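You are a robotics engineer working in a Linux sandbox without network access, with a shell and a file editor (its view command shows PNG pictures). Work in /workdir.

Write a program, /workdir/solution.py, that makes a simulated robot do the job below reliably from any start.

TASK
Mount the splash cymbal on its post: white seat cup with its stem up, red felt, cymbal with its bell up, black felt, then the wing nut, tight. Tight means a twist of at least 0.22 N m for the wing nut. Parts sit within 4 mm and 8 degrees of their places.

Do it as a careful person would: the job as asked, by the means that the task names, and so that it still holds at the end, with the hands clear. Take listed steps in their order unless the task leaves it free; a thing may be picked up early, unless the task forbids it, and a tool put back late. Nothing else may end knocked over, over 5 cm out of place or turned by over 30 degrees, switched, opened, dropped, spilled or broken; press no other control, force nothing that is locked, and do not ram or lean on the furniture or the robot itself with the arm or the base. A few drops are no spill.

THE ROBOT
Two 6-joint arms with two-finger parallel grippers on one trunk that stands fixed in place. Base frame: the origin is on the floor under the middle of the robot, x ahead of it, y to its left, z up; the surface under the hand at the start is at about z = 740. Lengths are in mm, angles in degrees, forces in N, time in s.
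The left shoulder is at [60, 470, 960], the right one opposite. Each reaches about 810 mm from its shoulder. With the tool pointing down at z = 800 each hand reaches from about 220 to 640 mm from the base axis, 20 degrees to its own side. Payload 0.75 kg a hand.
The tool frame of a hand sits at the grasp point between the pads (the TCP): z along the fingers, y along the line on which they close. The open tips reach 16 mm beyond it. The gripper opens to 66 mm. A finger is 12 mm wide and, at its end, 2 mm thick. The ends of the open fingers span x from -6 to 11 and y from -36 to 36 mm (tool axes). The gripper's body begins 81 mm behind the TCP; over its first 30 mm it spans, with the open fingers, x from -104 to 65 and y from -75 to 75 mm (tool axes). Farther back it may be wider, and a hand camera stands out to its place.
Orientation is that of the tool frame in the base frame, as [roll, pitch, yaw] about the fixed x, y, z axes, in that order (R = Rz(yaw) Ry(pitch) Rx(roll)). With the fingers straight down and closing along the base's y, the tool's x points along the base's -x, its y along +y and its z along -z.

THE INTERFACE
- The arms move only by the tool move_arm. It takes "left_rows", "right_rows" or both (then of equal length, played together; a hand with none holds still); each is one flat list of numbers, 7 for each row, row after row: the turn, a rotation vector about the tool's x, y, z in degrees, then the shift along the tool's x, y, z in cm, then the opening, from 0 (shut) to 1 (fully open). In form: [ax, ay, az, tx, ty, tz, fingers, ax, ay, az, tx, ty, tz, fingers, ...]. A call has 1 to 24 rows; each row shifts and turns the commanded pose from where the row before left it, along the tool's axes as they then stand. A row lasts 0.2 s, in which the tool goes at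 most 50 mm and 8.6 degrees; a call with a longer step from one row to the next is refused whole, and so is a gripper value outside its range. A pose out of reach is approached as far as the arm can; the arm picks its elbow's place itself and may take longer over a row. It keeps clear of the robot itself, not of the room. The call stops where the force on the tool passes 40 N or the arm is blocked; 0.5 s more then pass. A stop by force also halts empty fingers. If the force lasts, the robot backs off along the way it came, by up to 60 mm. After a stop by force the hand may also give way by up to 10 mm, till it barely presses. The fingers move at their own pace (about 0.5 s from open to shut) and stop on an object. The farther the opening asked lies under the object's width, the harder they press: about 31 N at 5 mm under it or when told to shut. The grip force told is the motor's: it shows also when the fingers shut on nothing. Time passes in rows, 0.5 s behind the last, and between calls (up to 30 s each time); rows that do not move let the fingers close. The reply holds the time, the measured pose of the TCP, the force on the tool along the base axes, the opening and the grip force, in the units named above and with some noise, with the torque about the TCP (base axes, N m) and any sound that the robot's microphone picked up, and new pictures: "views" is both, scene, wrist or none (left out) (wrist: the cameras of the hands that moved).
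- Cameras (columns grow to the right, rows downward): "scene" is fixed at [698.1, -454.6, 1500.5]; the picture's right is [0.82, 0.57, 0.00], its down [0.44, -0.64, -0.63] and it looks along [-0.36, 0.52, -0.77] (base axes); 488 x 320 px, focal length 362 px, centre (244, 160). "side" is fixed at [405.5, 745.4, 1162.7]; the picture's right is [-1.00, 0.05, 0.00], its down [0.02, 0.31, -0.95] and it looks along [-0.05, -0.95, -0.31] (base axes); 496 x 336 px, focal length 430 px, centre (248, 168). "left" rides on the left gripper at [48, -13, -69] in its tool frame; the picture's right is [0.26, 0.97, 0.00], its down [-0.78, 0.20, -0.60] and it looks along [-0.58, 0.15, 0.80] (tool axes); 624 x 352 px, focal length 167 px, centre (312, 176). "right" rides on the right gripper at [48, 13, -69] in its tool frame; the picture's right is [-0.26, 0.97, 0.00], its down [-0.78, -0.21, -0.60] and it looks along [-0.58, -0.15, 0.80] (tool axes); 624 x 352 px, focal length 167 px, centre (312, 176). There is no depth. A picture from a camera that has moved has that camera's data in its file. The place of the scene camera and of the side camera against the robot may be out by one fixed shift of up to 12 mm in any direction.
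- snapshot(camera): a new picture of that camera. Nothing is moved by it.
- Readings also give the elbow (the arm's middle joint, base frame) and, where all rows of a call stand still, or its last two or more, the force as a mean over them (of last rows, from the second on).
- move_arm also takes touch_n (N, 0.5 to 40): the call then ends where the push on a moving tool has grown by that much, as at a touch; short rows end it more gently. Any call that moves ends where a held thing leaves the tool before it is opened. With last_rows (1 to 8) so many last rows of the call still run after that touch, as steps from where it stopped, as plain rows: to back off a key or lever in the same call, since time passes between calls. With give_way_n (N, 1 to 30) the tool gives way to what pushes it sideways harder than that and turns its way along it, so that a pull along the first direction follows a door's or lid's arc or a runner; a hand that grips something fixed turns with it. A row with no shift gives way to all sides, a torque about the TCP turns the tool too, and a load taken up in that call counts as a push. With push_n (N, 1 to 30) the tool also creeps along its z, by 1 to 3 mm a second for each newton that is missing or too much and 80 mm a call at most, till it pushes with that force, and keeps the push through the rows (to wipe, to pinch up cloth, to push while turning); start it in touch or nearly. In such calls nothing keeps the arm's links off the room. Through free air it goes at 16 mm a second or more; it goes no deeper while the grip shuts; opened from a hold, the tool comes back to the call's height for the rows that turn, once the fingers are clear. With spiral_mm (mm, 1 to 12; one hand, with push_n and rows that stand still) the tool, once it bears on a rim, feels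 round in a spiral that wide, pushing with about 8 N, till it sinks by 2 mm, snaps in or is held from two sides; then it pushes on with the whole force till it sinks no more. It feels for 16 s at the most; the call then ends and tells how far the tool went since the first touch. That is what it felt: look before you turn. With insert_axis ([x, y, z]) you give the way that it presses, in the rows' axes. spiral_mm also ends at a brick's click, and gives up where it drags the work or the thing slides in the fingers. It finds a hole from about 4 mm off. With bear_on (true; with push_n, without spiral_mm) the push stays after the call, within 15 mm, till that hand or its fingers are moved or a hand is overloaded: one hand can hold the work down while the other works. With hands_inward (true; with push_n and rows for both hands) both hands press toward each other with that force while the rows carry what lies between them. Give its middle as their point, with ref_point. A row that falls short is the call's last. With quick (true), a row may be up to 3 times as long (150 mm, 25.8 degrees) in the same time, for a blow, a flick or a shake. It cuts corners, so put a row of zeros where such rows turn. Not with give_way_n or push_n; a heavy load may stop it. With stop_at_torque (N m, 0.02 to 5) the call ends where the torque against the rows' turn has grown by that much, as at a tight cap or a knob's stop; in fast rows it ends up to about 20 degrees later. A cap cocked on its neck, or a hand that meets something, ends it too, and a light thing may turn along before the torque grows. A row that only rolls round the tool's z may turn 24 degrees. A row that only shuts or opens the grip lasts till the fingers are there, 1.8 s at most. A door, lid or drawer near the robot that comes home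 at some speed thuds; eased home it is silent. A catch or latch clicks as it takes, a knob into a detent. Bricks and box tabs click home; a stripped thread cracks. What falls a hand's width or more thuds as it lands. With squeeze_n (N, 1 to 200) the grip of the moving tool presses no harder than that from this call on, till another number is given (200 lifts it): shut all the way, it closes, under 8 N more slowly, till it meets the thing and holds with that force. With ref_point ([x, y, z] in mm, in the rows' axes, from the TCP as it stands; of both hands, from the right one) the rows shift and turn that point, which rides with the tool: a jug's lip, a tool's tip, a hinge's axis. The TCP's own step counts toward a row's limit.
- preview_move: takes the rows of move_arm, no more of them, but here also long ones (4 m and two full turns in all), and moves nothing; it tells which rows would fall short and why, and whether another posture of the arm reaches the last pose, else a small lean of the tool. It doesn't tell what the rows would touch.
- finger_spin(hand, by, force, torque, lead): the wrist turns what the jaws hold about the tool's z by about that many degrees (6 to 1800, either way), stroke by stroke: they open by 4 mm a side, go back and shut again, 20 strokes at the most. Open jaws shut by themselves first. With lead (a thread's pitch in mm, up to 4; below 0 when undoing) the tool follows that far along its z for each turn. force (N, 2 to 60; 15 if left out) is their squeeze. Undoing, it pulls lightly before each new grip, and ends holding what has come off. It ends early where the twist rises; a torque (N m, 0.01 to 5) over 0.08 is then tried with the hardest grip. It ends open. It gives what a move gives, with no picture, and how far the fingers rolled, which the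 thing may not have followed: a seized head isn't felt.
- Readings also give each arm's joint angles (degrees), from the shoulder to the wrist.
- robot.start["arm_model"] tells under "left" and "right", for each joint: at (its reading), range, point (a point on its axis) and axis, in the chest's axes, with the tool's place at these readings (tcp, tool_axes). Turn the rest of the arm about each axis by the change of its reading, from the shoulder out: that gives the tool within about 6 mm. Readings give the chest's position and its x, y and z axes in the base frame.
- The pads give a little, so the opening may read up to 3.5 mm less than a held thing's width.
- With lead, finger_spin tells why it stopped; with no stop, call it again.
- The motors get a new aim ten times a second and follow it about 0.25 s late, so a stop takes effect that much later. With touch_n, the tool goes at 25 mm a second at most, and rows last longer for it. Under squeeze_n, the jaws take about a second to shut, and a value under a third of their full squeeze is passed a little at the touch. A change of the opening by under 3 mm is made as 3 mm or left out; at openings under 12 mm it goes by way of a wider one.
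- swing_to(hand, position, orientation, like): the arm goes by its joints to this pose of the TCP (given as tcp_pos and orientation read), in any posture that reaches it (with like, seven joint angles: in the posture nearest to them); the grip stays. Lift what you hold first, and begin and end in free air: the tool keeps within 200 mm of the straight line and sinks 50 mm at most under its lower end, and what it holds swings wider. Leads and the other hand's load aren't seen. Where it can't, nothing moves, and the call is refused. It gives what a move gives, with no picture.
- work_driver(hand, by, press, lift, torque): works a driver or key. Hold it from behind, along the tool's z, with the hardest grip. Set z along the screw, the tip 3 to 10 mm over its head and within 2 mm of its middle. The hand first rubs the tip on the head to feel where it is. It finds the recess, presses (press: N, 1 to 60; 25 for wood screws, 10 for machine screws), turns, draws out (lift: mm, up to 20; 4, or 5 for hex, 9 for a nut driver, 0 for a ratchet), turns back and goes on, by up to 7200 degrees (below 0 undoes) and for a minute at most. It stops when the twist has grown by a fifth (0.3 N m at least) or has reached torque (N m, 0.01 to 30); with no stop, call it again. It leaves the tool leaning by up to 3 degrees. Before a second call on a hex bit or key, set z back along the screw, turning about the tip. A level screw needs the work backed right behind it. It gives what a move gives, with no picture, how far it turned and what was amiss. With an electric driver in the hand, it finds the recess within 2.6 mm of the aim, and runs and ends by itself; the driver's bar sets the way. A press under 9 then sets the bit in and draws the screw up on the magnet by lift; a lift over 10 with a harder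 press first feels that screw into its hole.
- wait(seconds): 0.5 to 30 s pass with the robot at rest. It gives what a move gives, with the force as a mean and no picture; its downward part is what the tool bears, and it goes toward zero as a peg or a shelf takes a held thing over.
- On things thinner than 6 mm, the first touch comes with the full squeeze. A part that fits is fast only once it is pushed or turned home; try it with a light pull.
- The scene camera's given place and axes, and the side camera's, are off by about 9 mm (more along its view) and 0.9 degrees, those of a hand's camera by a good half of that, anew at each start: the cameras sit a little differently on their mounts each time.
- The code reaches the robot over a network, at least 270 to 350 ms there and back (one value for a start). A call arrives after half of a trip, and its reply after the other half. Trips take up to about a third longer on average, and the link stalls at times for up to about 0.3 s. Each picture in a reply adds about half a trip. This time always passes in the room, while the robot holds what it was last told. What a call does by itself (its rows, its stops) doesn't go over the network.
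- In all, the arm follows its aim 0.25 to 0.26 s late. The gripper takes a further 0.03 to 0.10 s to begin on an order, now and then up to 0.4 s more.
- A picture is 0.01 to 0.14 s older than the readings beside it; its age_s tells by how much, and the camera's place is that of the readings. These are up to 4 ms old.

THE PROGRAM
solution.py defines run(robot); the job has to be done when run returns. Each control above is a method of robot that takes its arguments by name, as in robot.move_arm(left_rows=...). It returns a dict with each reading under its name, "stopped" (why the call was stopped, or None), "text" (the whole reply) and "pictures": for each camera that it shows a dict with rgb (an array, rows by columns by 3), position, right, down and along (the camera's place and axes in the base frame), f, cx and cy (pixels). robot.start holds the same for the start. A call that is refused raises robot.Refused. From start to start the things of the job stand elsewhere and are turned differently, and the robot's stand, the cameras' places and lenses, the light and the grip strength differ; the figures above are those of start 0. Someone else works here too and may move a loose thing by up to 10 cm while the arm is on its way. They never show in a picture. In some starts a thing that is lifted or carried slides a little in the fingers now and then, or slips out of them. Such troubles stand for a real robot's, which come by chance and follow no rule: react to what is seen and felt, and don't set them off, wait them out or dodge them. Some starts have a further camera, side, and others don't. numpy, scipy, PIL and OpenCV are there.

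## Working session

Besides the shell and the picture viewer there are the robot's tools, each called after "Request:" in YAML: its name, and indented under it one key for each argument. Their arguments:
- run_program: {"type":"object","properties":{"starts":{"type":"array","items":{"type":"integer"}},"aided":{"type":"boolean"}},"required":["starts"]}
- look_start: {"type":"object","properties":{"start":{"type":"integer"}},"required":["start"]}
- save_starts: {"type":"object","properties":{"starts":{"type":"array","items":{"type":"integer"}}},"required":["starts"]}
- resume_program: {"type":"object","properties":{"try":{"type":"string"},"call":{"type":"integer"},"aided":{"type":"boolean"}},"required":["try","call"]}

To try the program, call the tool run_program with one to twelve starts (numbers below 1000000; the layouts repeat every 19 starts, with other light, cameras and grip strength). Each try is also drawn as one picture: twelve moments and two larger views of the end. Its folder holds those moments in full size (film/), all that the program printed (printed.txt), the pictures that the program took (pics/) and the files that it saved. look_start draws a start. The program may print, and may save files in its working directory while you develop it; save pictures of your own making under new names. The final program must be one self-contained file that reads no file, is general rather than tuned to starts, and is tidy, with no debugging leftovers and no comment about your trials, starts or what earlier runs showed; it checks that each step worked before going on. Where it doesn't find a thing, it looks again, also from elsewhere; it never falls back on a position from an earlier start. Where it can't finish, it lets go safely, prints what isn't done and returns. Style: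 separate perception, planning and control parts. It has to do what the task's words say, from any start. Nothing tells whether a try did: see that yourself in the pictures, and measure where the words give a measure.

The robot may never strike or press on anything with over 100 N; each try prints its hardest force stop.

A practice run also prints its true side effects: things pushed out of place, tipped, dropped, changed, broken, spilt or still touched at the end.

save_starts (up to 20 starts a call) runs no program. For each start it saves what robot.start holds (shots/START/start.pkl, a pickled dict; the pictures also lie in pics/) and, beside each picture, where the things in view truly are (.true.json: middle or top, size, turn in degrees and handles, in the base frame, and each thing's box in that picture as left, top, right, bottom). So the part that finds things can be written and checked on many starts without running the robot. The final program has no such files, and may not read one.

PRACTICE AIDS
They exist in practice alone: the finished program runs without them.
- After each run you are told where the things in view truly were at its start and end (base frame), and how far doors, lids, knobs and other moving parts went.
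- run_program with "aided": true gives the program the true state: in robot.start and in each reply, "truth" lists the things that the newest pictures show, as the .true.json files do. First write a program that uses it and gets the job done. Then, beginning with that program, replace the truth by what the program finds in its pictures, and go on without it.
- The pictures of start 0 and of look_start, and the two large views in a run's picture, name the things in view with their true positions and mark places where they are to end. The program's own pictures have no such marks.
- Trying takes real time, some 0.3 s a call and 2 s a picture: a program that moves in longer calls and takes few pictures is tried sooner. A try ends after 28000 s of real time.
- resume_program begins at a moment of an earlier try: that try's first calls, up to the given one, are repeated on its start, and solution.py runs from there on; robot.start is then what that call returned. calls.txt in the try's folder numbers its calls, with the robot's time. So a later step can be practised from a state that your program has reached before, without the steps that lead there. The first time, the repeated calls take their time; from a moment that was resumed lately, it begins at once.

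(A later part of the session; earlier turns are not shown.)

```bash
cd /workdir && cat src/b1_shapes.py src/b3_world.py
```

```text
# ======================================================================================
# Perception: the shapes of the things
# ======================================================================================

POST, REST = "post", "cymbal rest"
PARTS = CUP, RED, CYMBAL, BLACK, NUT = "seat cup", "red felt", "cymbal", "black felt", "wing nut"
FELTS = (RED, BLACK)
FELT_WIDTH = 37.4
ROD_TOP = 118.0
HOLE = Z * 19.5
# Heights of the undersides over the table: of the cymbal on its rest, and of the parts on the post.
ON_REST = 44.0
SEATS = {CUP: 70.0, RED: 77.6, CYMBAL: 71.8, BLACK: 92.0, NUT: 103.5}


class Shape:
    """A thing of convex pieces, with its origin in the middle of its underside and z along its hole.

    The outlines of the pieces and the closed lines show as edges; plain pieces only hide things.
    cue names the colour that sets the thing off from the table; without one, edges alone count.
    """

    def __init__(self, cue, pieces, lines=(), plain=()):
        self.cue, self.pieces, self.lines = cue, pieces, list(lines)
        self.solids = [np.unique(ConvexHull(piece).equations.round(3), axis=0) for piece in (*pieces, *plain)]
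        self.columns = [(norm(piece[:, :2]).max(), piece[:, 2].max()) for piece in (*pieces, *plain)]
        self.corners = np.vstack([*pieces, *plain])
        self.radius, self.height = np.max(self.columns, axis=0)
        self.middle = Z * np.vstack(pieces)[:, 2].max() / 2

    def blocks(self, starts, ends):
        """Which of the straight ways from starts to ends pass through the thing."""
        blocked = np.zeros(len(starts), bool)
        for planes in self.solids:
            a, b = (points @ planes[:, :3].T + planes[:, 3] + 0.15 for points in (starts, ends))
            cut = a / np.where(a == b, 1e-9, a - b)
            enter = np.where(a > 0, np.where(b < 0, cut, 2), 0).max(1)
            blocked |= enter < np.where((a <= 0) & (b > 0), cut, 1).min(1)
        return blocked

    def contains(self, points):
        return np.any([(points @ planes[:, :3].T + planes[:, 3] < 0.4).all(1) for planes in self.solids], axis=0)

    def outline(self, eye, up):
        """The edge points seen from the eye, their tangents, and which of them bound the thing.

        Chrome mirrors the table in its sides, so only the edges of its upper faces count.
        """
        sight = unit(self.middle - eye)
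        right = unit(np.cross(sight, Z + 0.01 * X))
        loops = []
        for piece in self.pieces:
            seen = (piece - eye) @ np.c_[right, np.cross(sight, right), sight]
            flat = (500 * seen[:, :2] / np.maximum(seen[:, 2:], 1)).astype(np.float32)
            loops.append(piece[cv2.convexHull(flat, clockwise=True, returnPoints=False)[:, 0]])
        edges = [along_loop(loop, 1.6 + self.radius / 40) for loop in loops + self.lines]
        points, tangents = (np.vstack(part) for part in zip(*edges))
        outer = np.arange(len(points)) < sum(len(edge[0]) for edge in edges[:len(loops)])
        visible = ~self.blocks(points, eye[None])
        if self.cue == "chrome":
            visible &= ~self.contains(points + 3 * up)
        bounding = outer & ~self.blocks(points, 2 * points - eye)
        return points[visible], tangents[visible], bounding[visible]

    def resting(self, tip, roll=0):
        """The thing's pose when it is rolled about its hole and tipped about x, with its middle over the origin."""
        R = rot(X * tip) @ rot(Z * roll)
        return pose(R, np.r_[-(R @ self.middle)[:2], -(self.corners @ R[2]).min()])


def lathe(*profile):
    return np.vstack([ring(radius, z, 120 if radius > 35 else 48) for radius, z in profile])


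def cylinder(radius, foot, top):
    return lathe((radius, foot), (radius, top))


def felt_shape(cue, width=FELT_WIDTH):
    """A felt, pressed to an oval of this width along y."""
    squash = np.array([1, width / FELT_WIDTH, 1])
    return Shape(cue, [cylinder(FELT_WIDTH / 2, 0, 12) * squash], [ring(6.8, z) * squash for z in (0, 12)])


def nut_shape(cue):
    wing = np.array([(10.3, 0, 3), (20, 0, 8.5), (23.5, 0, 20), (22, 0, 24.5), (17, 0, 25), (14.5, 0, 24), (10, 0, 14)])
    faces = [[wing * [side, 1, 1] + Y * y for y in (-2.5, 2.5)] for side in (1, -1)]
    return Shape(cue, [cylinder(10.5, 0, 14), *map(np.vstack, faces)],
                 [*faces[0], *faces[1], *(ring(radius, z) for radius in (4, 10.5) for z in (0, 14))])


SHAPES = {
    POST: Shape("dark", [cylinder(41.9, 0, 4.7)],
                plain=[cylinder(15, 4.7, 21), cylinder(12.5, 21, 69.9), cylinder(4.2, 70, ROD_TOP)]),
    REST: Shape(None, [cylinder(40, 0, 15)], plain=[cylinder(17, 15, 62), cylinder(5, 62, 70)]),
    CUP: Shape("white", [cylinder(20, 0, 7.4), lathe((5.8, 7.4), (5.8, 30.5), (4.8, 32))], [ring(4.1, 32)]),
    RED: felt_shape("red"),
    BLACK: felt_shape("dark"),
    CYMBAL: Shape("gold", [lathe((76, 0), (76, 1), (32, 9.5)), lathe((32, 9.5), (25, 17.5), (20, 19.5))],
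                  [ring(6.7, 19.5)]),
    NUT: nut_shape("chrome"),
}
NUT_FROM_NEAR = nut_shape(None)
# The angle by which a part is tipped when it lies on its side.
TIPPED = {CUP: 121, RED: 90, BLACK: 90, NUT: 90}


def upright(T):
    return T[2, 2] > 0.9


def upside_down(T):
    return T[2, 2] < -0.9


def attitudes(name, fallen):
    """The poses in which a thing may rest with its middle over the table's origin."""
    shape = SHAPES[name]
    turned = lambda angles, *lie: [pose(rot(Z * angle), Z * TABLE) @ shape.resting(*lie) for angle in angles]
    if name == NUT:
        lies = [(90, 0)] + [(90, -20), (90, 20), (126, 0)] * fallen  # on its boss, on one wing too, or on both
        stands = [T for tip in (0, 180)[:1 + fallen] for T in turned(range(0, 180, 10), tip)]
        return stands + [T for lie in lies for T in turned(range(0, 360, 10), *lie)]
    if name == CYMBAL:
        return [shift(Z * (TABLE + height)) for height in (ON_REST, 0)[:1 + fallen]]
    return turned([0], 0) + (turned(range(0, 360, 12), TIPPED[name]) if fallen and name != POST else [])


# ======================================================================================
# Perception: where the hands and the things truly are
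# ======================================================================================

# The least likeness at which a thing counts as recognised, on the table and on the post.
RECOGNISED = {POST: 0.6, CYMBAL: 0.5, RED: 0.65, BLACK: 0.7, CUP: 0.5, NUT: 0.33}
RECOGNISED_ON_POST = {RED: 0.45, BLACK: 0.45, CUP: 0.35, NUT: 0.29}


class World:
    """A Kalman filter for the errors of each arm's readings and the places (x, y) of the things.

    An arm's errors are: joint offsets (6), sag under gravity (4), the pose of its foot (6), the
    pose of its fingers (6), and a small remainder (6) that changes as the arm moves.
    """

    ARM_SPREAD = np.r_[0.7, 1, 1, 1.8, 1.8, 2.2, [0.2] * 4, 0.5, 0.5, 0.3, 6, 6, 5,
                       0.6, 0.6, 1.5, 1.5, 1.5, 1.5, [0.15] * 3, [0.5] * 3]
    REMAINDER = slice(22, 28)

    def __init__(self, kinematics):
        count = len(self.ARM_SPREAD)
        self.kinematics = kinematics
        self.slots = {side: np.arange(count) + count * i for i, side in enumerate(SIDES)}
        self.slots.update({name: np.arange(2) + 2 * count + 2 * i for i, name in enumerate(SHAPES)})
        self.state = np.zeros(2 * count + 2 * len(SHAPES))
        self.covariance = np.diag(np.r_[self.ARM_SPREAD, self.ARM_SPREAD, np.ones(2 * len(SHAPES))] ** 2)
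        self.attitudes = {}
        self.on_post = set()
        self.last_look = {}

    # ---- the things

    def put(self, name, T, spread):
        """Note that a thing rests at about pose T, whatever was known of it before."""
        slot = self.slots[name]
        self.state[slot] = T[:2, 3]
        self.covariance[slot, :] = self.covariance[:, slot] = 0
        self.covariance[slot, slot] = spread ** 2
        self.attitudes[name] = pose(T[:3, :3], Z * T[2, 3])
        self.on_post.discard(name)

    def tie(self, name, base, attitude, play):
        """Note that a thing is centred on another, within the play."""
        slot, other = self.slots[name], self.slots[base]
        self.state[slot] = self.state[other]
        self.covariance[slot, :] = self.covariance[other, :]
        self.covariance[:, slot] = self.covariance[:, other]
        self.covariance[slot, slot] += play ** 2
        self.attitudes[name] = attitude

    def stack(self, name, T):
        self.tie(name, POST, pose(T[:3, :3], Z * T[2, 3]), 0.3 if name in (CUP, NUT) else 0.8)
        self.on_post.add(name)

    def forget(self, name):
        self.attitudes.pop(name, None)
        self.on_post.discard(name)

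    def place(self, name, state=None):
        return shift([*(self.state if state is None else state)[self.slots[name]], 0]) @ self.attitudes[name]

    def middle(self, name):
        return apply(self.place(name), SHAPES[name].middle)

    def things(self, without=(), state=None):
        return [(SHAPES[name], self.place(name, state)) for name in self.attitudes if name not in without]

    def is_landmark(self, name):
        """Round things that stand level are followed by the filter; others are matched one by one."""
        return self.attitudes[name][2, 2] > 0.9999 and name not in (NUT, REST)

    def find(self, name, views, places, fallen=False):
        """Search the views for a thing and note the place that they agree on most."""
        matches = [search(self.aim(view), name, places, self.things([name, REST][:1 + (name == CYMBAL)]), fallen)
                   for view in views]
        matches = [match for match in matches if match and match.score > RECOGNISED[name]]
        if matches:
            middles = np.array([apply(match.pose, SHAPES[name].middle) for match in matches])
            weights = np.array([match.score - 0.7 * RECOGNISED[name] for match in matches]) ** 2
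            support = (norm(middles[:, None] - middles) < 40) @ weights
            self.put(name, matches[np.argmax(support + weights)].pose, 20)
        return bool(matches)

    def match(self, name, view, poses, reach):
        """The best match in a near view for a thing within reach of one of the poses; None if out of view."""
        bare, fingers = view.close_up()
        others = fingers + self.things([name, REST][:1 + (name == CYMBAL)])
        stance = lambda T: int(upright(T)) - int(upside_down(T))
        groups = [[T for T in poses if stance(T) == kind] for kind in (1, 0, -1)]
        matches = [rest_match(bare, name, group, reach, others) for group in groups if group]
        # The few edges of an upturned nut fit a nut in any attitude fairly well.
        return best_of(Match(score - 0.07 * upside_down(T), T) for score, T in filter(None, matches))

    # ---- the arms

    def _model(self, side, read, q, errors):
        """The fingers' true pose, and its step (as in nudge) for each of the errors."""
        _, points, axes = self.kinematics[side].chain(q)
        torques = self.kinematics[side].gravity(q)
        offsets = errors[:6] + np.r_[0, errors[6:10] * torques, 0]
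        T = shift(errors[13:16]) @ turn_about(points[0], errors[10:13])
        for point, axis, offset in zip(points, axes, offsets):
            T = T @ turn_about(point, axis * offset)
        T = nudge(T @ read @ pose(rot(errors[16:19]), errors[19:22]), errors[self.REMAINDER])
        turns = lambda point, axis: np.c_[axis, np.radians(np.cross(axis, T[:3, 3] - point))].T
        joints, slides = turns(points, axes), np.eye(6)[:, 3:]
        return T, np.hstack([joints, joints[:, 1:5] * torques, turns(points[0], np.eye(3)), slides,
                             np.kron(np.eye(2), T[:3, :3]), np.eye(6)])

    def true_pose(self, side, read, q):
        return self._model(side, read, q, self.state[self.slots[side]])[0]

    def reading_for(self, side, goal, q):
        """The joint angles near q that the arm reads when its fingers truly are at goal."""
        arm, read = self.kinematics[side], goal
        for _ in range(4):
            q = arm.inverse(read, q)
            read = read @ inv(self.true_pose(side, read, q)) @ goal
        return arm.inverse(read, q)

    def joint_offsets(self, side):
        return self.state[self.slots[side][:6]]

    def nominal(self, side, goals):
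        """The goals as a flawless arm would have to reach them, by the errors of foot and fingers."""
        errors = self.state[self.slots[side]]
        foot = shift(errors[13:16]) @ turn_about(self.kinematics[side].points[0], errors[10:13])
        return inv(foot) @ goals @ inv(pose(rot(errors[16:19]), errors[19:22]))

    # ---- learning from pictures

    def aim(self, view, state=None):
        """Give the view the best known pose of its camera."""
        errors = (self.state if state is None else state)[self.slots[view.side]]
        view.pose = self._model(view.side, view.read, view.q, errors)[0] @ view.mount
        return view

    def _let_remainder_change(self, view):
        step = gap(self.last_look.get(view.side, view.read), view.read)
        kept = np.exp(-0.02 - norm(step[:3]) / 30 - norm(step[3:]) / 120)
        slot = self.slots[view.side][self.REMAINDER]
        self.state[slot] *= kept
        self.covariance[slot, :] *= kept
        self.covariance[:, slot] *= kept
        self.covariance[slot, slot] += (1 - kept ** 2) * self.ARM_SPREAD[self.REMAINDER] ** 2
        self.last_look[view.side] = view.read

    def _linearise(self, view, state, marks):
        """Residuals and Jacobian of marks: (name, points on it, pixels found, normals)."""
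        tool, by_error = self._model(view.side, view.read, view.q, state[self.slots[view.side]])
        residuals, rows = [], []
        for name, offsets, found, normals in marks:
            points = self.place(name, state)[:3, 3] + offsets
            miss = lambda T: ((view.project(points, T @ view.mount) - found) * normals).sum(1)
            residuals.append(miss(tool))
            by_step = np.transpose([miss(nudge(tool, 0.01 * s)) - residuals[-1] for s in np.eye(6)]) / 0.01
            rows.append(np.zeros((len(points), len(state))))
            rows[-1][:, self.slots[view.side]] = by_step @ by_error
            rows[-1][:, self.slots[name]] = -by_step[:, 3:5]
        return np.concatenate(residuals), np.vstack(rows)

    def _outline(self, view, name, state):
        return view.outline(SHAPES[name], self.place(name, state), self.things([name], state))

    def _spot(self, view, name):
        """Search for a thing's outline around its expected place; None if too little is in view."""
        points, tangents, bounding, share = self._outline(view, name, self.state)
        points, tangents = points[bounding], tangents[bounding]
        if len(points) < 24 or share < 0.25 or norm(np.ptp(view.project(points), axis=0)) < 14:
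            return None
        middle = np.tile(points.mean(0), (2, 1))
        offsets = middle - self.place(name)[:3, 3]
        jacobian = self._linearise(view, self.state, [(name, offsets, 0, np.eye(2))])[1]
        reach = np.clip(3 * np.sqrt(np.trace(jacobian @ self.covariance @ jacobian.T)), 3, 36)
        pixels, normals = view.normals(points, tangents)
        shifts = grid(reach, 1, np.eye(2))
        width = 1.8 + 0.01 * min(reach, 15) * np.sqrt(norm(np.ptp(pixels, axis=0)))
        moved = pixels + shifts[:, None]
        scores = (view.contrast(SHAPES[name].cue, moved, normals, width) * view.shows(moved)).mean(1)
        return scores.max(), (name, offsets, view.project(middle) + shifts[np.argmax(scores)], np.eye(2))

    def _trace(self, view, name, state, reach):
        """The edges found along a thing's outline as a mark, and the share that lies close to it."""
        points, tangents = self._outline(view, name, state)[:2]
        if len(points) < 12:
            return 0.0, None
        pixels, normals = view.normals(points, tangents)
        found, good = view.trace(pixels, normals, reach)
        mark = name, points[good] - self.place(name, state)[:3, 3], found[good], normals[good]
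        return np.mean(good & (norm(found - pixels) < max(0.8, reach - 1))), mark

    def observe(self, view):
        """Learn from a view. Returns, for each landmark that should show, whether it is there."""
        self._let_remainder_change(view)
        spots = {name: self._spot(self.aim(view), name) for name in self.attitudes if self.is_landmark(name)}
        there = {name: spot[0] > 0.5 for name, spot in spots.items() if spot}
        marks = [spots[name][1] for name in there if there[name]]
        information, state = np.linalg.inv(self.covariance), self.state.copy()
        for scale in (20, 6, 3) if marks else ():
            state += robust_step(*self._linearise(view, state, marks), scale, 1.0, information, state - self.state)[0]
        for reach in (3, 2, 1.5):
            traces = {name: self._trace(self.aim(view, state), name, state, reach) for name, *_ in marks}
            there.update({name: share > (0.2 if reach > 1.5 else 0.45) for name, (share, _) in traces.items()})
            marks = [mark for name, (_, mark) in traces.items() if there[name]]
            for _ in range(2 if marks else 0):
                residual, jacobian = self._linearise(view, state, marks)
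                step, hessian = robust_step(residual, jacobian, reach / 3, 0.7, information, state - self.state)
                state += step
        if marks:
            self.state, self.covariance = state, np.linalg.inv(hessian)
        self.aim(view)
        return there


# ======================================================================================
# Perception: the room over the table
# ======================================================================================

class HeightMap:
    """How high things other than the known ones may stand: what is seen against bare table is empty."""

    CELL, TALL, ROBOT_FRONT, ROBOT_PLATE = 6.0, 280.0, 270.0, 95.0
    CORNER = np.array([120.0, -720.0, TABLE])

    def __init__(self):
        self.cells = self.CORNER + self.CELL * np.moveaxis(np.mgrid[:115, :240, :1][..., 0], 0, -1)
        self.heights = np.where(self.cells[..., 0] < self.ROBOT_FRONT, self.ROBOT_PLATE, self.TALL)
        self.carve([], [])

    def carve(self, views, things):
        for view in views:
            table = bare_table(view, things)
            for height in np.r_[0:60:6, 60:self.TALL:20]:
                points = self.cells + Z * height
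                pixels, steep = view.project(points), unit(view.pose[:3, 3] - points)[..., 2] > 0.67
                empty = steep & view.shows(pixels) & (sample(table, pixels, cv2.INTER_NEAREST) > 0)
                self.heights[empty] = np.minimum(self.heights[empty], height)
        for shape, T in things:
            self.heights[norm((self.cells - apply(T, shape.middle))[..., :2]) < 1.2 * shape.radius + 12] = 0
        levels = np.arange(1, self.TALL / self.CELL + 12) * self.CELL
        free = levels > self.heights[..., None]
        cells = np.where(free, distance_transform_edt(free) - 0.5, 0.5 - distance_transform_edt(~free))
        self.distances = cells * self.CELL

    def clearance(self, points):
        index = np.clip(np.round((points - self.CORNER) / self.CELL - Z), 0, np.array(self.distances.shape) - 1)
        return self.distances[tuple(np.moveaxis(index.astype(int), -1, 0))]

    def table_places(self, wide):
        """Places (x, y) on or beside the bare table: in the middle of the hands' range, or in all of it."""
        near = cv2.dilate((self.heights == 0).astype(np.uint8), np.ones((9, 9))) > 0
        x, y, _ = np.moveaxis(self.cells, -1, 0)
        inside = (x > 180) & (x < 730) & (abs(y) < 580) if wide else (x > 260) & (x < 700) & (abs(y) < 440)
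        return self.cells[near & inside][:, :2]
```

```bash
cd /workdir && cat src/b2_pictures.py src/d_control.py
```

```text
# ======================================================================================
# Perception: pictures, and finding shapes in them
# ======================================================================================

def sample(image, pixels, method=cv2.INTER_LINEAR):
    rows = pixels.reshape(-1, pixels.shape[-2], 2).astype(np.float32)
    values = [cv2.remap(image, part, None, method, borderMode=cv2.BORDER_REPLICATE)
              for part in np.array_split(rows, 1 + len(rows) // 30000)]
    return np.concatenate(values).reshape(pixels.shape[:-1] + image.shape[2:])


def camera_pose(data):
    return pose(Rotation.from_matrix(np.c_[data["right"], data["down"], data["along"]]).as_matrix(), data["position"])


Outline = namedtuple("Outline", "points tangents bounding share")
Match = namedtuple("Match", "score pose")


class Picture:
    """One camera's picture; pose is where the camera is believed to have been."""

    def __init__(self, data):
        self.rgb = data["rgb"].astype(np.float32)
        self.f = data["f"]
        self.centre = np.array([data["cx"], data["cy"]]) - 0.5
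        self.size = np.array(self.rgb.shape[1::-1])
        self.pose = camera_pose(data)
        self.free = np.ones(self.rgb.shape[:2], np.uint8)
        self.smooth = cv2.GaussianBlur(self.rgb, (0, 0), 0.8)
        r, g, b = np.moveaxis(np.log(self.smooth + 10), 2, 0)
        glare = np.clip((self.smooth.min(2) - 190) / 40, 0, 1)
        vivid = cv2.dilate(np.maximum(r - b - 0.75, 0), np.ones((3, 3)))
        self.cues = {"red": r - g, "dark": -r, "white": 2.5 * r - g - 7 * vivid, "gold": 2.2 * r - g - 0.6 * b,
                     "chrome": 4 * (r - g) + 0.6 * glare - 12 * vivid}

    @cached_property
    def grain(self):
        """Cosine and sine of twice the angle of the edges' normals, fading where there is no edge."""
        dx, dy = (cv2.Sobel(np.sqrt(self.smooth), -1, *order, scale=1 / 8) for order in ((1, 0), (0, 1)))
        xx, yy, xy = (dx * dx).sum(2), (dy * dy).sum(2), (dx * dy).sum(2)
        return np.dstack([xx - yy, 2 * xy]) / (xx + yy + 0.08)[..., None]

    def project(self, points, camera=None):
        local = apply(inv(self.pose if camera is None else camera), points)
        return self.centre + self.f * local[..., :2] / np.maximum(local[..., 2:], 1e-3)

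    def pixel_size(self, points):
        """How many mm a pixel covers at the points."""
        return np.maximum(apply(inv(self.pose), points)[..., 2], 30) / self.f

    def shows(self, pixels, border=3):
        inside = ((pixels >= border) & (pixels < self.size - 1 - border)).all(-1)
        u, v = np.moveaxis(np.clip(np.round(pixels), 0, self.size - 1).astype(int), -1, 0)
        return inside & (self.free[v, u] > 0)

    def cover(self, points, margin=2):
        """Mark the convex hull of the points as hiding what lies behind it."""
        hull = cv2.convexHull(np.clip(self.project(points), -5000, 5000).round().astype(np.int32))
        cv2.fillConvexPoly(self.free, hull, 0)
        cv2.polylines(self.free, [hull], True, 0, 2 * margin + 1)

    def unhidden(self, points, others):
        """Which points are in view, behind neither the hand nor one of the others (shape, pose)."""
        eye, keep = self.pose[:3, 3], self.shows(self.project(points))
        for shape, T in others:
            near = keep & (norm(np.cross(unit(points - eye), T[:3, 3] - eye)) < norm(shape.corners).max())
            if near.any():
                keep[near] = ~shape.blocks(apply(inv(T), points[near]), apply(inv(T), eye[None]))
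        return keep

    def outline(self, shape, T, others=()):
        """The edges of a thing at pose T that are in view, and their share of all that face the camera."""
        points, tangents, bounding = shape.outline(apply(inv(T), self.pose[:3, 3]), T[2, :3])
        points, tangents = apply(T, points), tangents @ T[:3, :3].T
        keep = self.unhidden(points, others)
        return Outline(points[keep], tangents[keep], bounding[keep], keep.mean() if len(keep) else 0.0)

    def normals(self, points, tangents):
        """The pixels of points on an edge, and the edge's outward normals there."""
        pixels = self.project(points)
        along = unit(self.project(points + 0.05 * tangents) - pixels)
        return pixels, np.c_[-along[:, 1], along[:, 0]]

    def trace(self, pixels, normals, reach):
        """The strongest edge near each pixel along its normal: where it is, and whether there is one."""
        steps = np.arange(-reach - 1, reach + 1.01, 0.25)
        line = pixels[:, None] + steps[:, None] * normals[:, None]
        across = np.c_[-normals[:, 1], normals[:, 0]][:, None]
        colours = sum(sample(self.rgb, line + k * across, cv2.INTER_CUBIC) for k in (-0.7, 0, 0.7)) / 3
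        slope, steps = norm(colours[:, 6:] - colours[:, :-6]), steps[4:-4]
        before, middle, after = slope[:, :-2], slope[:, 1:-1], slope[:, 2:]
        peaks = (middle >= before) & (middle > after)
        best = np.arange(len(pixels)), np.argmax(peaks * middle * np.exp(-0.5 * (steps / reach) ** 2), 1)
        bend = np.minimum(before[best] - 2 * middle[best] + after[best], -1e-6)
        offset = steps[best[1]] + np.clip(0.125 * (before[best] - after[best]) / bend, -0.2, 0.2)
        return pixels + offset[:, None] * normals, peaks.any(1) & (middle[best] > 14)

    def contrast(self, cue, pixels, normals, width=2.0):
        """By how much the cue is stronger inside an outline than outside, from -1 to 1."""
        image = self.cues[cue]
        step = sample(image, pixels - width * normals) - sample(image, pixels + width * normals)
        return np.clip(step / 0.4, -1, 1)

    def likeness(self, cue, outline, shifts):
        """How well the outline, moved by each of the shifts, agrees with the edges and colours; 1 at best."""
        points, tangents, bounding, _ = outline
        normals = self.normals(points, tangents)[1]
        pixels = self.project(points + shifts[:, None])
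        shown = self.shows(pixels)
        doubled = np.c_[normals[:, 0] ** 2 - normals[:, 1] ** 2, 2 * normals[:, 0] * normals[:, 1]]
        edges = ((sample(self.grain, pixels) * doubled).sum(2) * shown).mean(1)
        if cue is None or not bounding.any():
            return edges
        colours = self.contrast(cue, pixels[:, bounding], normals[bounding]) * shown[:, bounding]
        return (edges + colours.mean(1)) / 2


def best_of(matches):
    return max(filter(None, matches), key=lambda match: match.score, default=None)


def best_match(picture, shape, poses, shifts, others=()):
    """The best match among all poses and shifts; None if too little is in view."""
    matches = []
    for T in poses:
        outline = picture.outline(shape, T, others)
        if len(outline.points) >= 24 and outline.share > 0.3:
            scores = picture.likeness(shape.cue, outline, shifts) * np.sqrt(outline.share)
            matches.append(Match(scores.max(), shift(shifts[np.argmax(scores)]) @ T))
    return best_of(matches)


def robust_step(residual, jacobian, scale, sigma, information, error):
    """One Gauss-Newton step against outliers; error is the estimate's distance from its prior."""
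    weight = 1 / (1 + (residual / scale) ** 2) / sigma ** 2
    hessian = information + jacobian.T @ (jacobian * weight[:, None])
    return -np.linalg.solve(hessian, jacobian.T @ (weight * residual) + information @ error), hessian


def fit_pose(picture, outline, start, prior, spread, axes=np.eye(3), reaches=(3, 2, 1.5, 1.5)):
    """Refine a rigid thing's pose so that its edges lie on the picture's.

    outline(T) gives edge points and tangents; spread is the prior's, in turns about and shifts along
    the given axes. Returns the pose and the share of the outline that has an edge on it.
    """
    frame = np.kron(np.eye(2), axes)
    information = frame @ np.diag(np.power(spread, -2.0)) @ frame.T
    T, share = start, 0.0
    for reach in reaches:
        points, tangents = outline(T)[:2]
        if len(points) < 8:
            return T, 0.0
        pixels, normals = picture.normals(points, tangents)
        found, good = picture.trace(pixels, normals, reach)
        local = apply(inv(T), points)
        miss = lambda P: ((picture.project(apply(P, local)) - found) * normals).sum(1) * good
        for _ in range(3):
            residual = miss(T)
            jacobian = np.transpose([miss(nudge(T, 0.01 * step)) - residual for step in np.eye(6)]) / 0.01
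            T = nudge(T, robust_step(residual, jacobian, reach / 4, 0.5, information, gap(prior, T))[0])
        share = np.mean(good & (abs(miss(T)) < 0.6))
    return T, share


def refine(picture, shape, T, spread, others, axes=np.eye(3)):
    T = fit_pose(picture, lambda P: picture.outline(shape, P, others), T, T, spread, axes)[0]
    return best_match(picture, shape, [T], np.zeros((1, 3)), others)


def likely_spots(picture, name, places, others, count):
    """Those of the places (x, y) at which a blob of the thing's size and colour stands out most."""
    shape = SHAPES[name]
    middles = np.c_[places, np.full(len(places), TABLE + shape.middle[2] * 0.7 + ON_REST * (name == CYMBAL))]
    inner = np.vstack([ring(shape.radius * k, 0, 8) for k in (0.45, 0.75)])
    pixels = picture.project(middles[:, None] + np.vstack([inner, ring(shape.radius * 1.15 + 9, 0, 12)]))
    values = sample(picture.cues[shape.cue], pixels)
    around = np.sort(values[:, len(inner):], axis=1)[:, 8:9]
    scores = np.tanh((values[:, :len(inner)] - around) / 0.4).mean(1) * (picture.shows(pixels).mean(1) > 0.7)
    scores *= 1 - norm(sample(picture.grain, pixels[:, len(inner):])).mean(1)
    likely = (scores > 0.08) & (picture.pixel_size(middles) < 2.2 + shape.radius / 60)
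    for other, T in others:
        may_lie_on_it = other is SHAPES[POST] and name in (CUP, RED)
        taken = (28 if may_lie_on_it else other.radius + 14) * (T[2, 3] < TABLE + 20)
        likely &= norm(places - apply(T, other.middle)[:2]) > taken
    likely[likely] = picture.unhidden(middles[likely], others)
    spots = []
    while len(spots) < count and likely.any():
        spots.append(places[np.argmax(scores * likely)])
        likely &= norm(places - spots[-1]) > shape.radius + 10
    return spots


def rest_match(picture, name, poses, reach, others):
    """The likeness and pose of a thing that rests within reach of one of the poses; None if out of view."""
    step = picture.pixel_size(poses[0][:3, 3])
    shape = NUT_FROM_NEAR if name == NUT and upright(poses[0]) and step < 0.8 else SHAPES[name]
    match = best_match(picture, shape, poses, grid(reach, max(step, reach / 9), (X, Y)), others)
    spin = 8 if name == NUT or not upright(poses[0]) else 0.01
    return match and refine(picture, shape, match.pose, [0.01, 0.01, spin, 5, 5, 0.01], others)


def search(picture, name, places, others, fallen):
    """The likeness and pose of what looks most like the thing at the places (x, y); None if nothing does."""
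    matches = [rest_match(picture, name, [shift([*spot, 0]) @ T for T in attitudes(name, fallen)], 12, others)
               for spot in likely_spots(picture, name, places, others, 3)]
    whole = [match for match in matches if match and picture.outline(SHAPES[name], match.pose, others).share > 0.85]
    return best_of(discount(picture, name, match, others) for match in whole)


def bare_table(picture, things):
    """The mask of the smooth, evenly tinted area that surrounds the things (shape, pose)."""
    seeds = np.vstack([ring(shape.radius + k, TABLE, 12) + np.r_[T[:2, 3], 0] for shape, T in things for k in (15, 40)])
    u, v = picture.project(seeds[picture.unhidden(seeds, things)]).round().astype(int).T
    if len(u) < 10:
        return np.zeros_like(picture.free)
    logs = np.log(cv2.GaussianBlur(picture.rgb, (0, 0), 1.3) + 10)
    hue = logs[..., ::2] - logs[..., 1:2]
    slope = np.hypot(*(cv2.Sobel(logs[..., 1], -1, *order, scale=1 / 8) for order in ((1, 0), (0, 1))))
    plain = (norm(hue - np.median(hue[v, u], axis=0)) < 0.09) & (slope < 0.03) & (picture.free > 0)
    labels = cv2.connectedComponents(cv2.erode(plain.astype(np.uint8), np.ones((3, 3))), connectivity=4)[1]
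    votes = np.bincount(labels[v, u], minlength=labels.max() + 1)
    votes[0] = 0
    return cv2.dilate((votes >= 5)[labels].astype(np.uint8), np.ones((5, 5))) & picture.free


def discount(picture, name, match, others):
    """The nut's likeness is lowered unless bare table surrounds it: any shiny detail resembles it somewhat."""
    if name != NUT:
        return match
    things, foot = [(SHAPES[NUT], match.pose), *others], np.r_[apply(match.pose, SHAPES[NUT].middle)[:2], TABLE]
    around = foot + ring(SHAPES[NUT].radius + 12)
    for other, T in others:
        around = around[(norm(around - T[:3, 3]) > other.radius + 8) & (norm(foot - T[:3, 3]) > other.radius)]
    around = around[picture.unhidden(around, things)]
    bare = sample(bare_table(picture, things), picture.project(around), cv2.INTER_NEAREST).mean() if len(around) else 0
    return Match(match.score * min(bare / 0.9, 1) ** 2, match.pose)


# ======================================================================================
# Perception: the fingers
# ======================================================================================

# Corners of one finger in the tool frame, with y measured from its pad.
FINGER_EDGES = [((8.0, 0.1, 16.1), (-1.65, 0.0, 16.0), np.linspace(0.2, 0.8, 6)),
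                ((-1.65, 0.0, 16.0), (-18.1, 4.55, -30.0), np.linspace(0.08, 1, 20)),
                ((13.0, 12.35, -8.0), (8.0, 1.95, 16.1), np.linspace(0, 0.92, 20))]
FINGER_HULLS = [[(8, 0, 16), (8, 2, 16), (-1.7, 0, 16), (-1.7, 2, 16), (-28, 7, -58), (20, 7, -45),
                 (16, 19, -23), (-25, 40, -50)],
                [(21, 6, -30), (21, 41, -42), (19, 30, -30), (27, 6, -50), (27, 42, -50), (-28, 7, -60), (-28, 42, -60),
                 (24, 6, -70), (24, 42, -70)]]


def both_fingers(points, opening):
    points = np.add(points, Y * opening / 2)
    return points, points * [1, -1, 1]


def finger_outline(opening):
    points = np.vstack([np.add(a, np.outer(t, np.subtract(b, a))) for a, b, t in FINGER_EDGES])
    tangents = np.vstack([np.tile(unit(np.subtract(b, a)), (len(t), 1)) for a, b, t in FINGER_EDGES])
    return np.vstack(both_fingers(points, opening)), np.vstack([tangents, tangents * [-1, 1, -1]])


def find_fingers(picture, tool, opening):
    """The pose of the fingers that the picture shows near the pose read, and how well it fits."""
    points, tangents = finger_outline(opening)
    outline = lambda T: (apply(T, points), tangents @ T[:3, :3].T)
    normals = picture.normals(*outline(tool))[1]
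    shifts = grid(15, 1.5, (X, Y, Z))
    pixels = picture.project(outline(tool)[0] + shifts[:, None])
    best = shifts[np.argmax(picture.contrast("dark", pixels, normals).mean(1))]
    return fit_pose(picture, outline, shift(best) @ tool, tool, [0.4] * 3 + [5] * 3, reaches=(4, 3, 2, 1.5))


def finger_shape(opening):
    return Shape(None, [finger for hull in FINGER_HULLS for finger in both_fingers(hull, opening)])


class View(Picture):
    """A picture from a hand's camera, with that arm's readings and its fingers masked."""

    def __init__(self, data, side, read, q, opening, mount):
        super().__init__(data)
        self.side, self.read, self.q, self.opening, self.mount = side, read, q, opening, mount
        self.fingers = finger_shape(opening + 1)
        for finger in self.fingers.pieces:
            self.cover(apply(self.tool, finger))

    @property
    def tool(self):
        return self.pose @ inv(self.mount)

    def close_up(self):
        """The picture without masks, and the fingers as a thing that hides only what is behind them."""
        bare = copy(self)
        bare.free = np.ones_like(self.free)
        return bare, [(self.fingers, self.tool)]


# ======================================================================================
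# Perception: parts in the hand and on the post
# ======================================================================================

def shape_in_hand(name, opening):
    if name in FELTS:
        return felt_shape(SHAPES[name].cue, np.clip(opening + 1, 28, FELT_WIDTH))
    return NUT_FROM_NEAR if name == NUT else SHAPES[name]


def fit_in_hand(view, shape, expected, others):
    """The pose of a part that may have slid or tipped between the pads, and how well it fits."""
    bare, fingers = view.close_up()
    axes, others = view.tool[:3, :3], fingers + others
    match = best_match(bare, shape, [expected], grid(8, 0.7, axes.T[::2]), others)
    outline = lambda T: bare.outline(shape, T, others)
    fits = [fit_pose(bare, outline, start, expected, [2, 8, 2, 3, 0.7, 3], axes, (5, 3, 2, 1.5))
            for start in (expected, match.pose if match else expected)]
    return max(fits, key=lambda fit: fit[1])


def fit_cymbal(view, expected, others):
    """The pose of the cymbal near the expected one, and how well it fits."""
    bare, fingers = view.close_up()
    shape, others = SHAPES[CYMBAL], fingers + others
    match = best_match(bare, shape, [expected], grid(14, 2, (X, Y, Z)), others)
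    return fit_pose(bare, lambda T: bare.outline(shape, T, others), match.pose if match else expected, expected,
                    [8, 8, 0.1, 10, 10, 10], reaches=(8, 5, 3, 2, 1.5))


def find_on_post(name, view, seat, others):
    """The likeness and pose of a small part somewhere on the rod, at or over its seat."""
    bare, fingers = view.close_up()
    shape, others = NUT_FROM_NEAR if name == NUT else SHAPES[name], fingers + others
    rises = np.arange(-2, TABLE + ROD_TOP - seat[2, 3], 0.7)
    shifts = (np.outer(rises, Z)[:, None] + grid(1.4, 0.7, (X, Y))).reshape(-1, 3)
    poses = [seat @ turn(Z * angle) for angle in (range(0, 180, 5) if name == NUT else [0])]
    match = best_match(bare, shape, poses, shifts, others)
    return match and refine(bare, shape, match.pose, [2, 2, 4, 0.7, 0.7, 4], others)


# ======================================================================================
# Control
# ======================================================================================

class Setback(Exception):
    """A step went wrong in a way that is worth another attempt."""


class Deadlock(Exception):
    """The job cannot be finished."""


class Arm:
    """Moves one arm. Goals are true poses of the fingers; the joints' sag and friction are allowed for."""

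    def __init__(self, robot, side, world):
        self.robot, self.side, self.world = robot, side, world
        self.kinematics = world.kinematics[side]
        self._note(robot.start)
        picture = Picture(robot.start["pictures"][side])
        self.camera_as_read = inv(self.read) @ picture.pose
        self.mount = inv(find_fingers(picture, self.read, self.opening)[0]) @ picture.pose
        self.trim, self.lead, self.target = np.zeros(6), np.zeros(6), self.q
        self.aim = self.q - self._sag(self.q)
        self.fingers = 1.0

    def _note(self, reply):
        value = lambda key: np.array(reply[f"{self.side}_{key}"], float)
        self.read = pose(Rotation.from_euler("xyz", value("orientation"), degrees=True).as_matrix(), value("tcp_pos"))
        self.q = self.kinematics.inverse(self.read, value("joint angles")[Kinematics.JOINTS])
        self.opening = float(value("opening"))
        self.twist = -value("ft_torque") @ self.read[:3, 2]
        self.stopped = reply.get("stopped")

    @property
    def pose(self):
        return self.world.true_pose(self.side, self.read, self.q)

    def _send(self, rows, **options):
        """Play rows of turn and shift; False if the robot stopped them and now holds the hand where it is."""
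        for first in range(0, len(rows), 24):
            flat = [float(x) for row in rows[first:first + 24] for x in (*row, self.fingers)]
            self._note(self.robot.move_arm(**{f"{self.side}_rows": flat}, views="none", **options))
            if self.stopped:
                self.aim = self.q - self._sag(self.q)
                return False
        return True

    def _play(self, aims, **options):
        """Command these joint angles one after another."""
        rows, last = [], self.kinematics.forward(self.aim)
        for aim in aims:
            T = self.kinematics.forward(aim)
            turn, move = rotvec(last[:3, :3].T @ T[:3, :3]), apply(inv(last), T[:3, 3])
            count = int(max(norm(move) / 48, norm(turn) / 8.4)) + 1
            rows += [np.r_[turn / count, rot(-turn * i / count) @ move / count / 10] for i in range(count)]
            last = T
        self.aim = aims[-1]
        return self._send(rows, **options)

    def _track(self, path, **options):
        """Bring the joints through these angles, with their aims ahead of them by their friction."""
        lead, aims = np.clip((self.aim + self._sag(self.q) - self.q) / self._friction(self.q), -1, 1), []
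        for before, q in zip([self.q, *path], path):
            lead = np.clip(lead + (q - before) / 0.06, -1, 1)
            aims.append(np.clip(q - self._sag(q) + lead * self._friction(q), *self.kinematics.range.T))
        self.lead, self.target = lead, path[-1]
        return self._play(aims, **options)

    def _command(self, aim):
        aim = np.clip(aim, *self.kinematics.range.T)
        T = self.kinematics.forward(aim)
        self._note(self.robot.swing_to(
            hand=self.side, position=T[:3, 3].tolist(), like=np.insert(aim, 2, 0).tolist(),
            orientation=Rotation.from_matrix(T[:3, :3]).as_euler("xyz", degrees=True).tolist()))
        self.aim = self.q - self._sag(self.q) if self.stopped else aim

    def _sag(self, q):
        shoulder, elbow = self.kinematics.gravity(q)[:2]
        return self.trim + [0, 0.15 + 0.17 * shoulder, 0.1 * elbow, 0, 0, 0]

    def _friction(self, q):
        """By how much friction makes the joints trail their aims."""
        return np.array([0.17, 0.6 + 0.075 * abs(self.kinematics.gravity(q)[0]), 0.45, 0.2, 0.25, 0.22])

    def relax(self):
        """Stay here and press on nothing."""
        with suppress(self.robot.Refused):
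            self._command(self.q - self._sag(self.q))

    def swing(self, q, halvings=4):
        """Go through free air to the joint angles q, straight in the joints; a refused swing is halved."""
        travel, self.trim = q - self.q, np.zeros(6)
        try:
            self._command(q - self._sag(q) + self._friction(q) * np.tanh(travel / 0.1))
        except self.robot.Refused:
            if halvings and abs(travel).max() > 8:
                self.swing(q - travel / 2, halvings - 1)
                self.swing(q, halvings - 1)
            elif self._track(np.linspace(self.q, q, 5)[1:]) and abs(q - self.q).max() > 4:
                self.relax()
                raise Setback("the arm finds no way") from None
        if self.stopped:
            raise Setback(self.stopped)

    def line(self, goal, pace=12.0, free=True, **options):
        """Go straight to the goal, by about pace mm a row; False if stopped, which in free air is a setback."""
        step, path = gap(self.pose, goal), [self.q]
        count = int(max(norm(step[3:]), 3 * norm(step[:3])) / pace) + 1
        for T in between(self.pose, goal, np.arange(1, count + 1) / count):
            path.append(self.world.reading_for(self.side, T, path[-1]))
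        if not self._track(path[1:], **options) and free:
            raise Setback(self.stopped)
        return not self.stopped

    def settle(self, goal, tolerance=(1.6, 1.6, 4)):
        """After a line through free air, come to the goal anew, allowing for what the joints were off."""
        for _ in range(2):
            if not self.stopped and norm(gap(self.pose, goal)[3:] / tolerance) > 1:
                self.trim = np.clip(self.trim + self.q - self.target, -0.7, 0.7)
                q = self.world.reading_for(self.side, goal, self.q)
                self._track([q - back * self.lead for back in (0.3, 0.3, 0.3, 0.15, 0, 0)])

    def roll(self, angle, pace=20.0, **options):
        """Turn the hand about its fingers, by pace degrees a row; False if stopped."""
        count = int(np.ceil(abs(angle) / pace))
        self.aim = self.aim + self.kinematics.signs * [0, 0, 0, 0, 0, angle]
        return self._send([np.r_[Z * angle / count, 0, 0, 0] for _ in range(count)], **options)

    def twist_up(self, twist, angle):
        """Roll on in small steps, by the angle at most; True as soon as the hand at rest bears the twist."""
        return any(self.roll(2) and self.twist > twist for _ in range(angle // 2))

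    def seek(self, push, width):
        """Press down and feel round for a hole."""
        self._send([np.zeros(6)] * 4, push_n=push, spiral_mm=width, insert_axis=(-self.pose[2, :3]).tolist())
        self.relax()

    def grip(self, opening, **options):
        self.fingers = float(np.clip(opening / FULL_OPENING, 0, 1))
        self._send([np.zeros(6)], **options)

    def photograph(self):
        """A view from the hand; the readings are brought up to date with it."""
        data = self.robot.snapshot(camera=self.side)["pictures"][self.side]
        self.read = camera_pose(data) @ inv(self.camera_as_read)
        self.q = self.kinematics.inverse(self.read, self.q)
        return self.world.aim(View(data, self.side, self.read, self.q, self.opening, self.mount))
```

```bash
cd /workdir && ls runs/078_start213/pics | grep png | head -60 | tr '\n' ' '; cat dev/pc.py
```

```text
000_left.png 000_right.png 000_scene.png 000_side.png 003_left.png 008_left.png 013_left.png 018_left.png 023_left.png 028_left.png 031_right.png 036_right.png 041_right.png 046_right.png 051_right.png 056_right.png 061_left.png 066_right.png 069_right.png 078_left.png 081_left.png 085_left.png 089_left.png 094_right.png 101_left.png 106_right.png 108_right.png 110_right.png 116_right.png 127_right.png 130_right.png 133_right.png 135_right.png 140_right.png 154_right.png 159_left.png 161_left.png 163_left.png 169_left.png 175_left.png 179_left.png 184_left.png 189_right.png 191_right.png 193_right.png 199_right.png 205_right.png 208_right.png 214_right.png 219_right.png 223_right.png 226_right.png 232_left.png 236_left.png 239_left.png 242_left.png 245_left.png 249_left.png 253_right.png 257_left.png # crops of a run's own pictures, centred on a point: pc.py RUN "x,y,z" "[calls]" half
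import sys,glob,json,cv2,numpy as np
run=glob.glob('/workdir/runs/*'+sys.argv[1])[-1]; P=np.array(eval(sys.argv[2]),float); half=int(sys.argv[4])
snaps=[int(l.split()[0]) for l in open(run+'/calls.txt') if 'snapshot' in l]
fs=sorted(f for f in glob.glob(run+'/pics/*.png') if not f.split('/')[-1].startswith('000_')); assert len(fs)==len(snaps),(len(fs),len(snaps))
ims=[]
for n in eval(sys.argv[3]):
    f=fs[snaps.index(n)]; d=json.load(open(f[:-4]+'.json')); im=cv2.imread(f); v=P-d['position']
    c=np.array([d['cx'],d['cy']])+d['f']*np.array([v@d['right'],v@d['down']])/(v@d['along'])
    im=cv2.getRectSubPix(im,(2*half,2*half),tuple(c)); im=(255*(im/255)**0.7).astype(np.uint8); im=cv2.resize(im,(330,330),interpolation=cv2.INTER_CUBIC)
    cv2.putText(im,str(n),(5,20),0,0.7,(0,255,255),2); ims.append(im)
while len(ims)%4: ims.append(0*ims[0])
cv2.imwrite('/workdir/v/'+(sys.argv[5] if len(sys.argv)>5 else 'a')+'.png',np.vstack([np.hstack(ims[i:i+4]) for i in range(0,len(ims),4)]))
```

```bash
cd /workdir && python dev/pc.py 078_start213 "430,10,770" "[57,63,66,69,72,76,82,86,88,90,95,104,107,109,111,116]" 110 a 2>&1 | tail -3; grep -n snapshot runs/078_start213/calls.txt | head -30 | tr '\n' ';'
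```

```text
    f=fs[snaps.index(n)]; d=json.load(open(f[:-4]+'.json')); im=cv2.imread(f); v=P-d['position']
         ~~~~~~~~~~~^^^
ValueError: 57 is not in list
3:3 4.5 s snapshot;7:7 9.1 s snapshot;11:11 14.6 s snapshot;15:15 20.2 s snapshot;19:19 25.2 s snapshot;23:23 30.4 s snapshot;26:26 34.9 s snapshot;30:30 39.6 s snapshot;34:34 45.0 s snapshot;38:38 50.7 s snapshot;42:42 55.7 s snapshot;46:46 60.9 s snapshot;50:50 85.8 s snapshot;54:54 96.9 s snapshot;56:56 100.3 s snapshot;63:63 111.5 s snapshot;66:66 116.2 s snapshot;69:69 123.9 s snapshot;72:72 130.1 s snapshot;76:76 139.8 s snapshot;82:82 148.8 s snapshot;86:86 159.0 s snapshot;88:88 162.4 s snapshot;90:90 165.2 s snapshot;95:95 172.9 s snapshot;104:104 191.0 s snapshot;107:107 197.2 s snapshot;109:109 200.5 s snapshot;111:111 203.3 s snapshot;116:116 210.7 s snapshot;
```

```bash
cd /workdir && python dev/pc.py 078_start213 "430,10,770" "[50,56,63,72,76,82,86,88,90,95,104,107,109,111,116,128]" 120 a 2>&1 | tail -3
```

```text
(no output)
```

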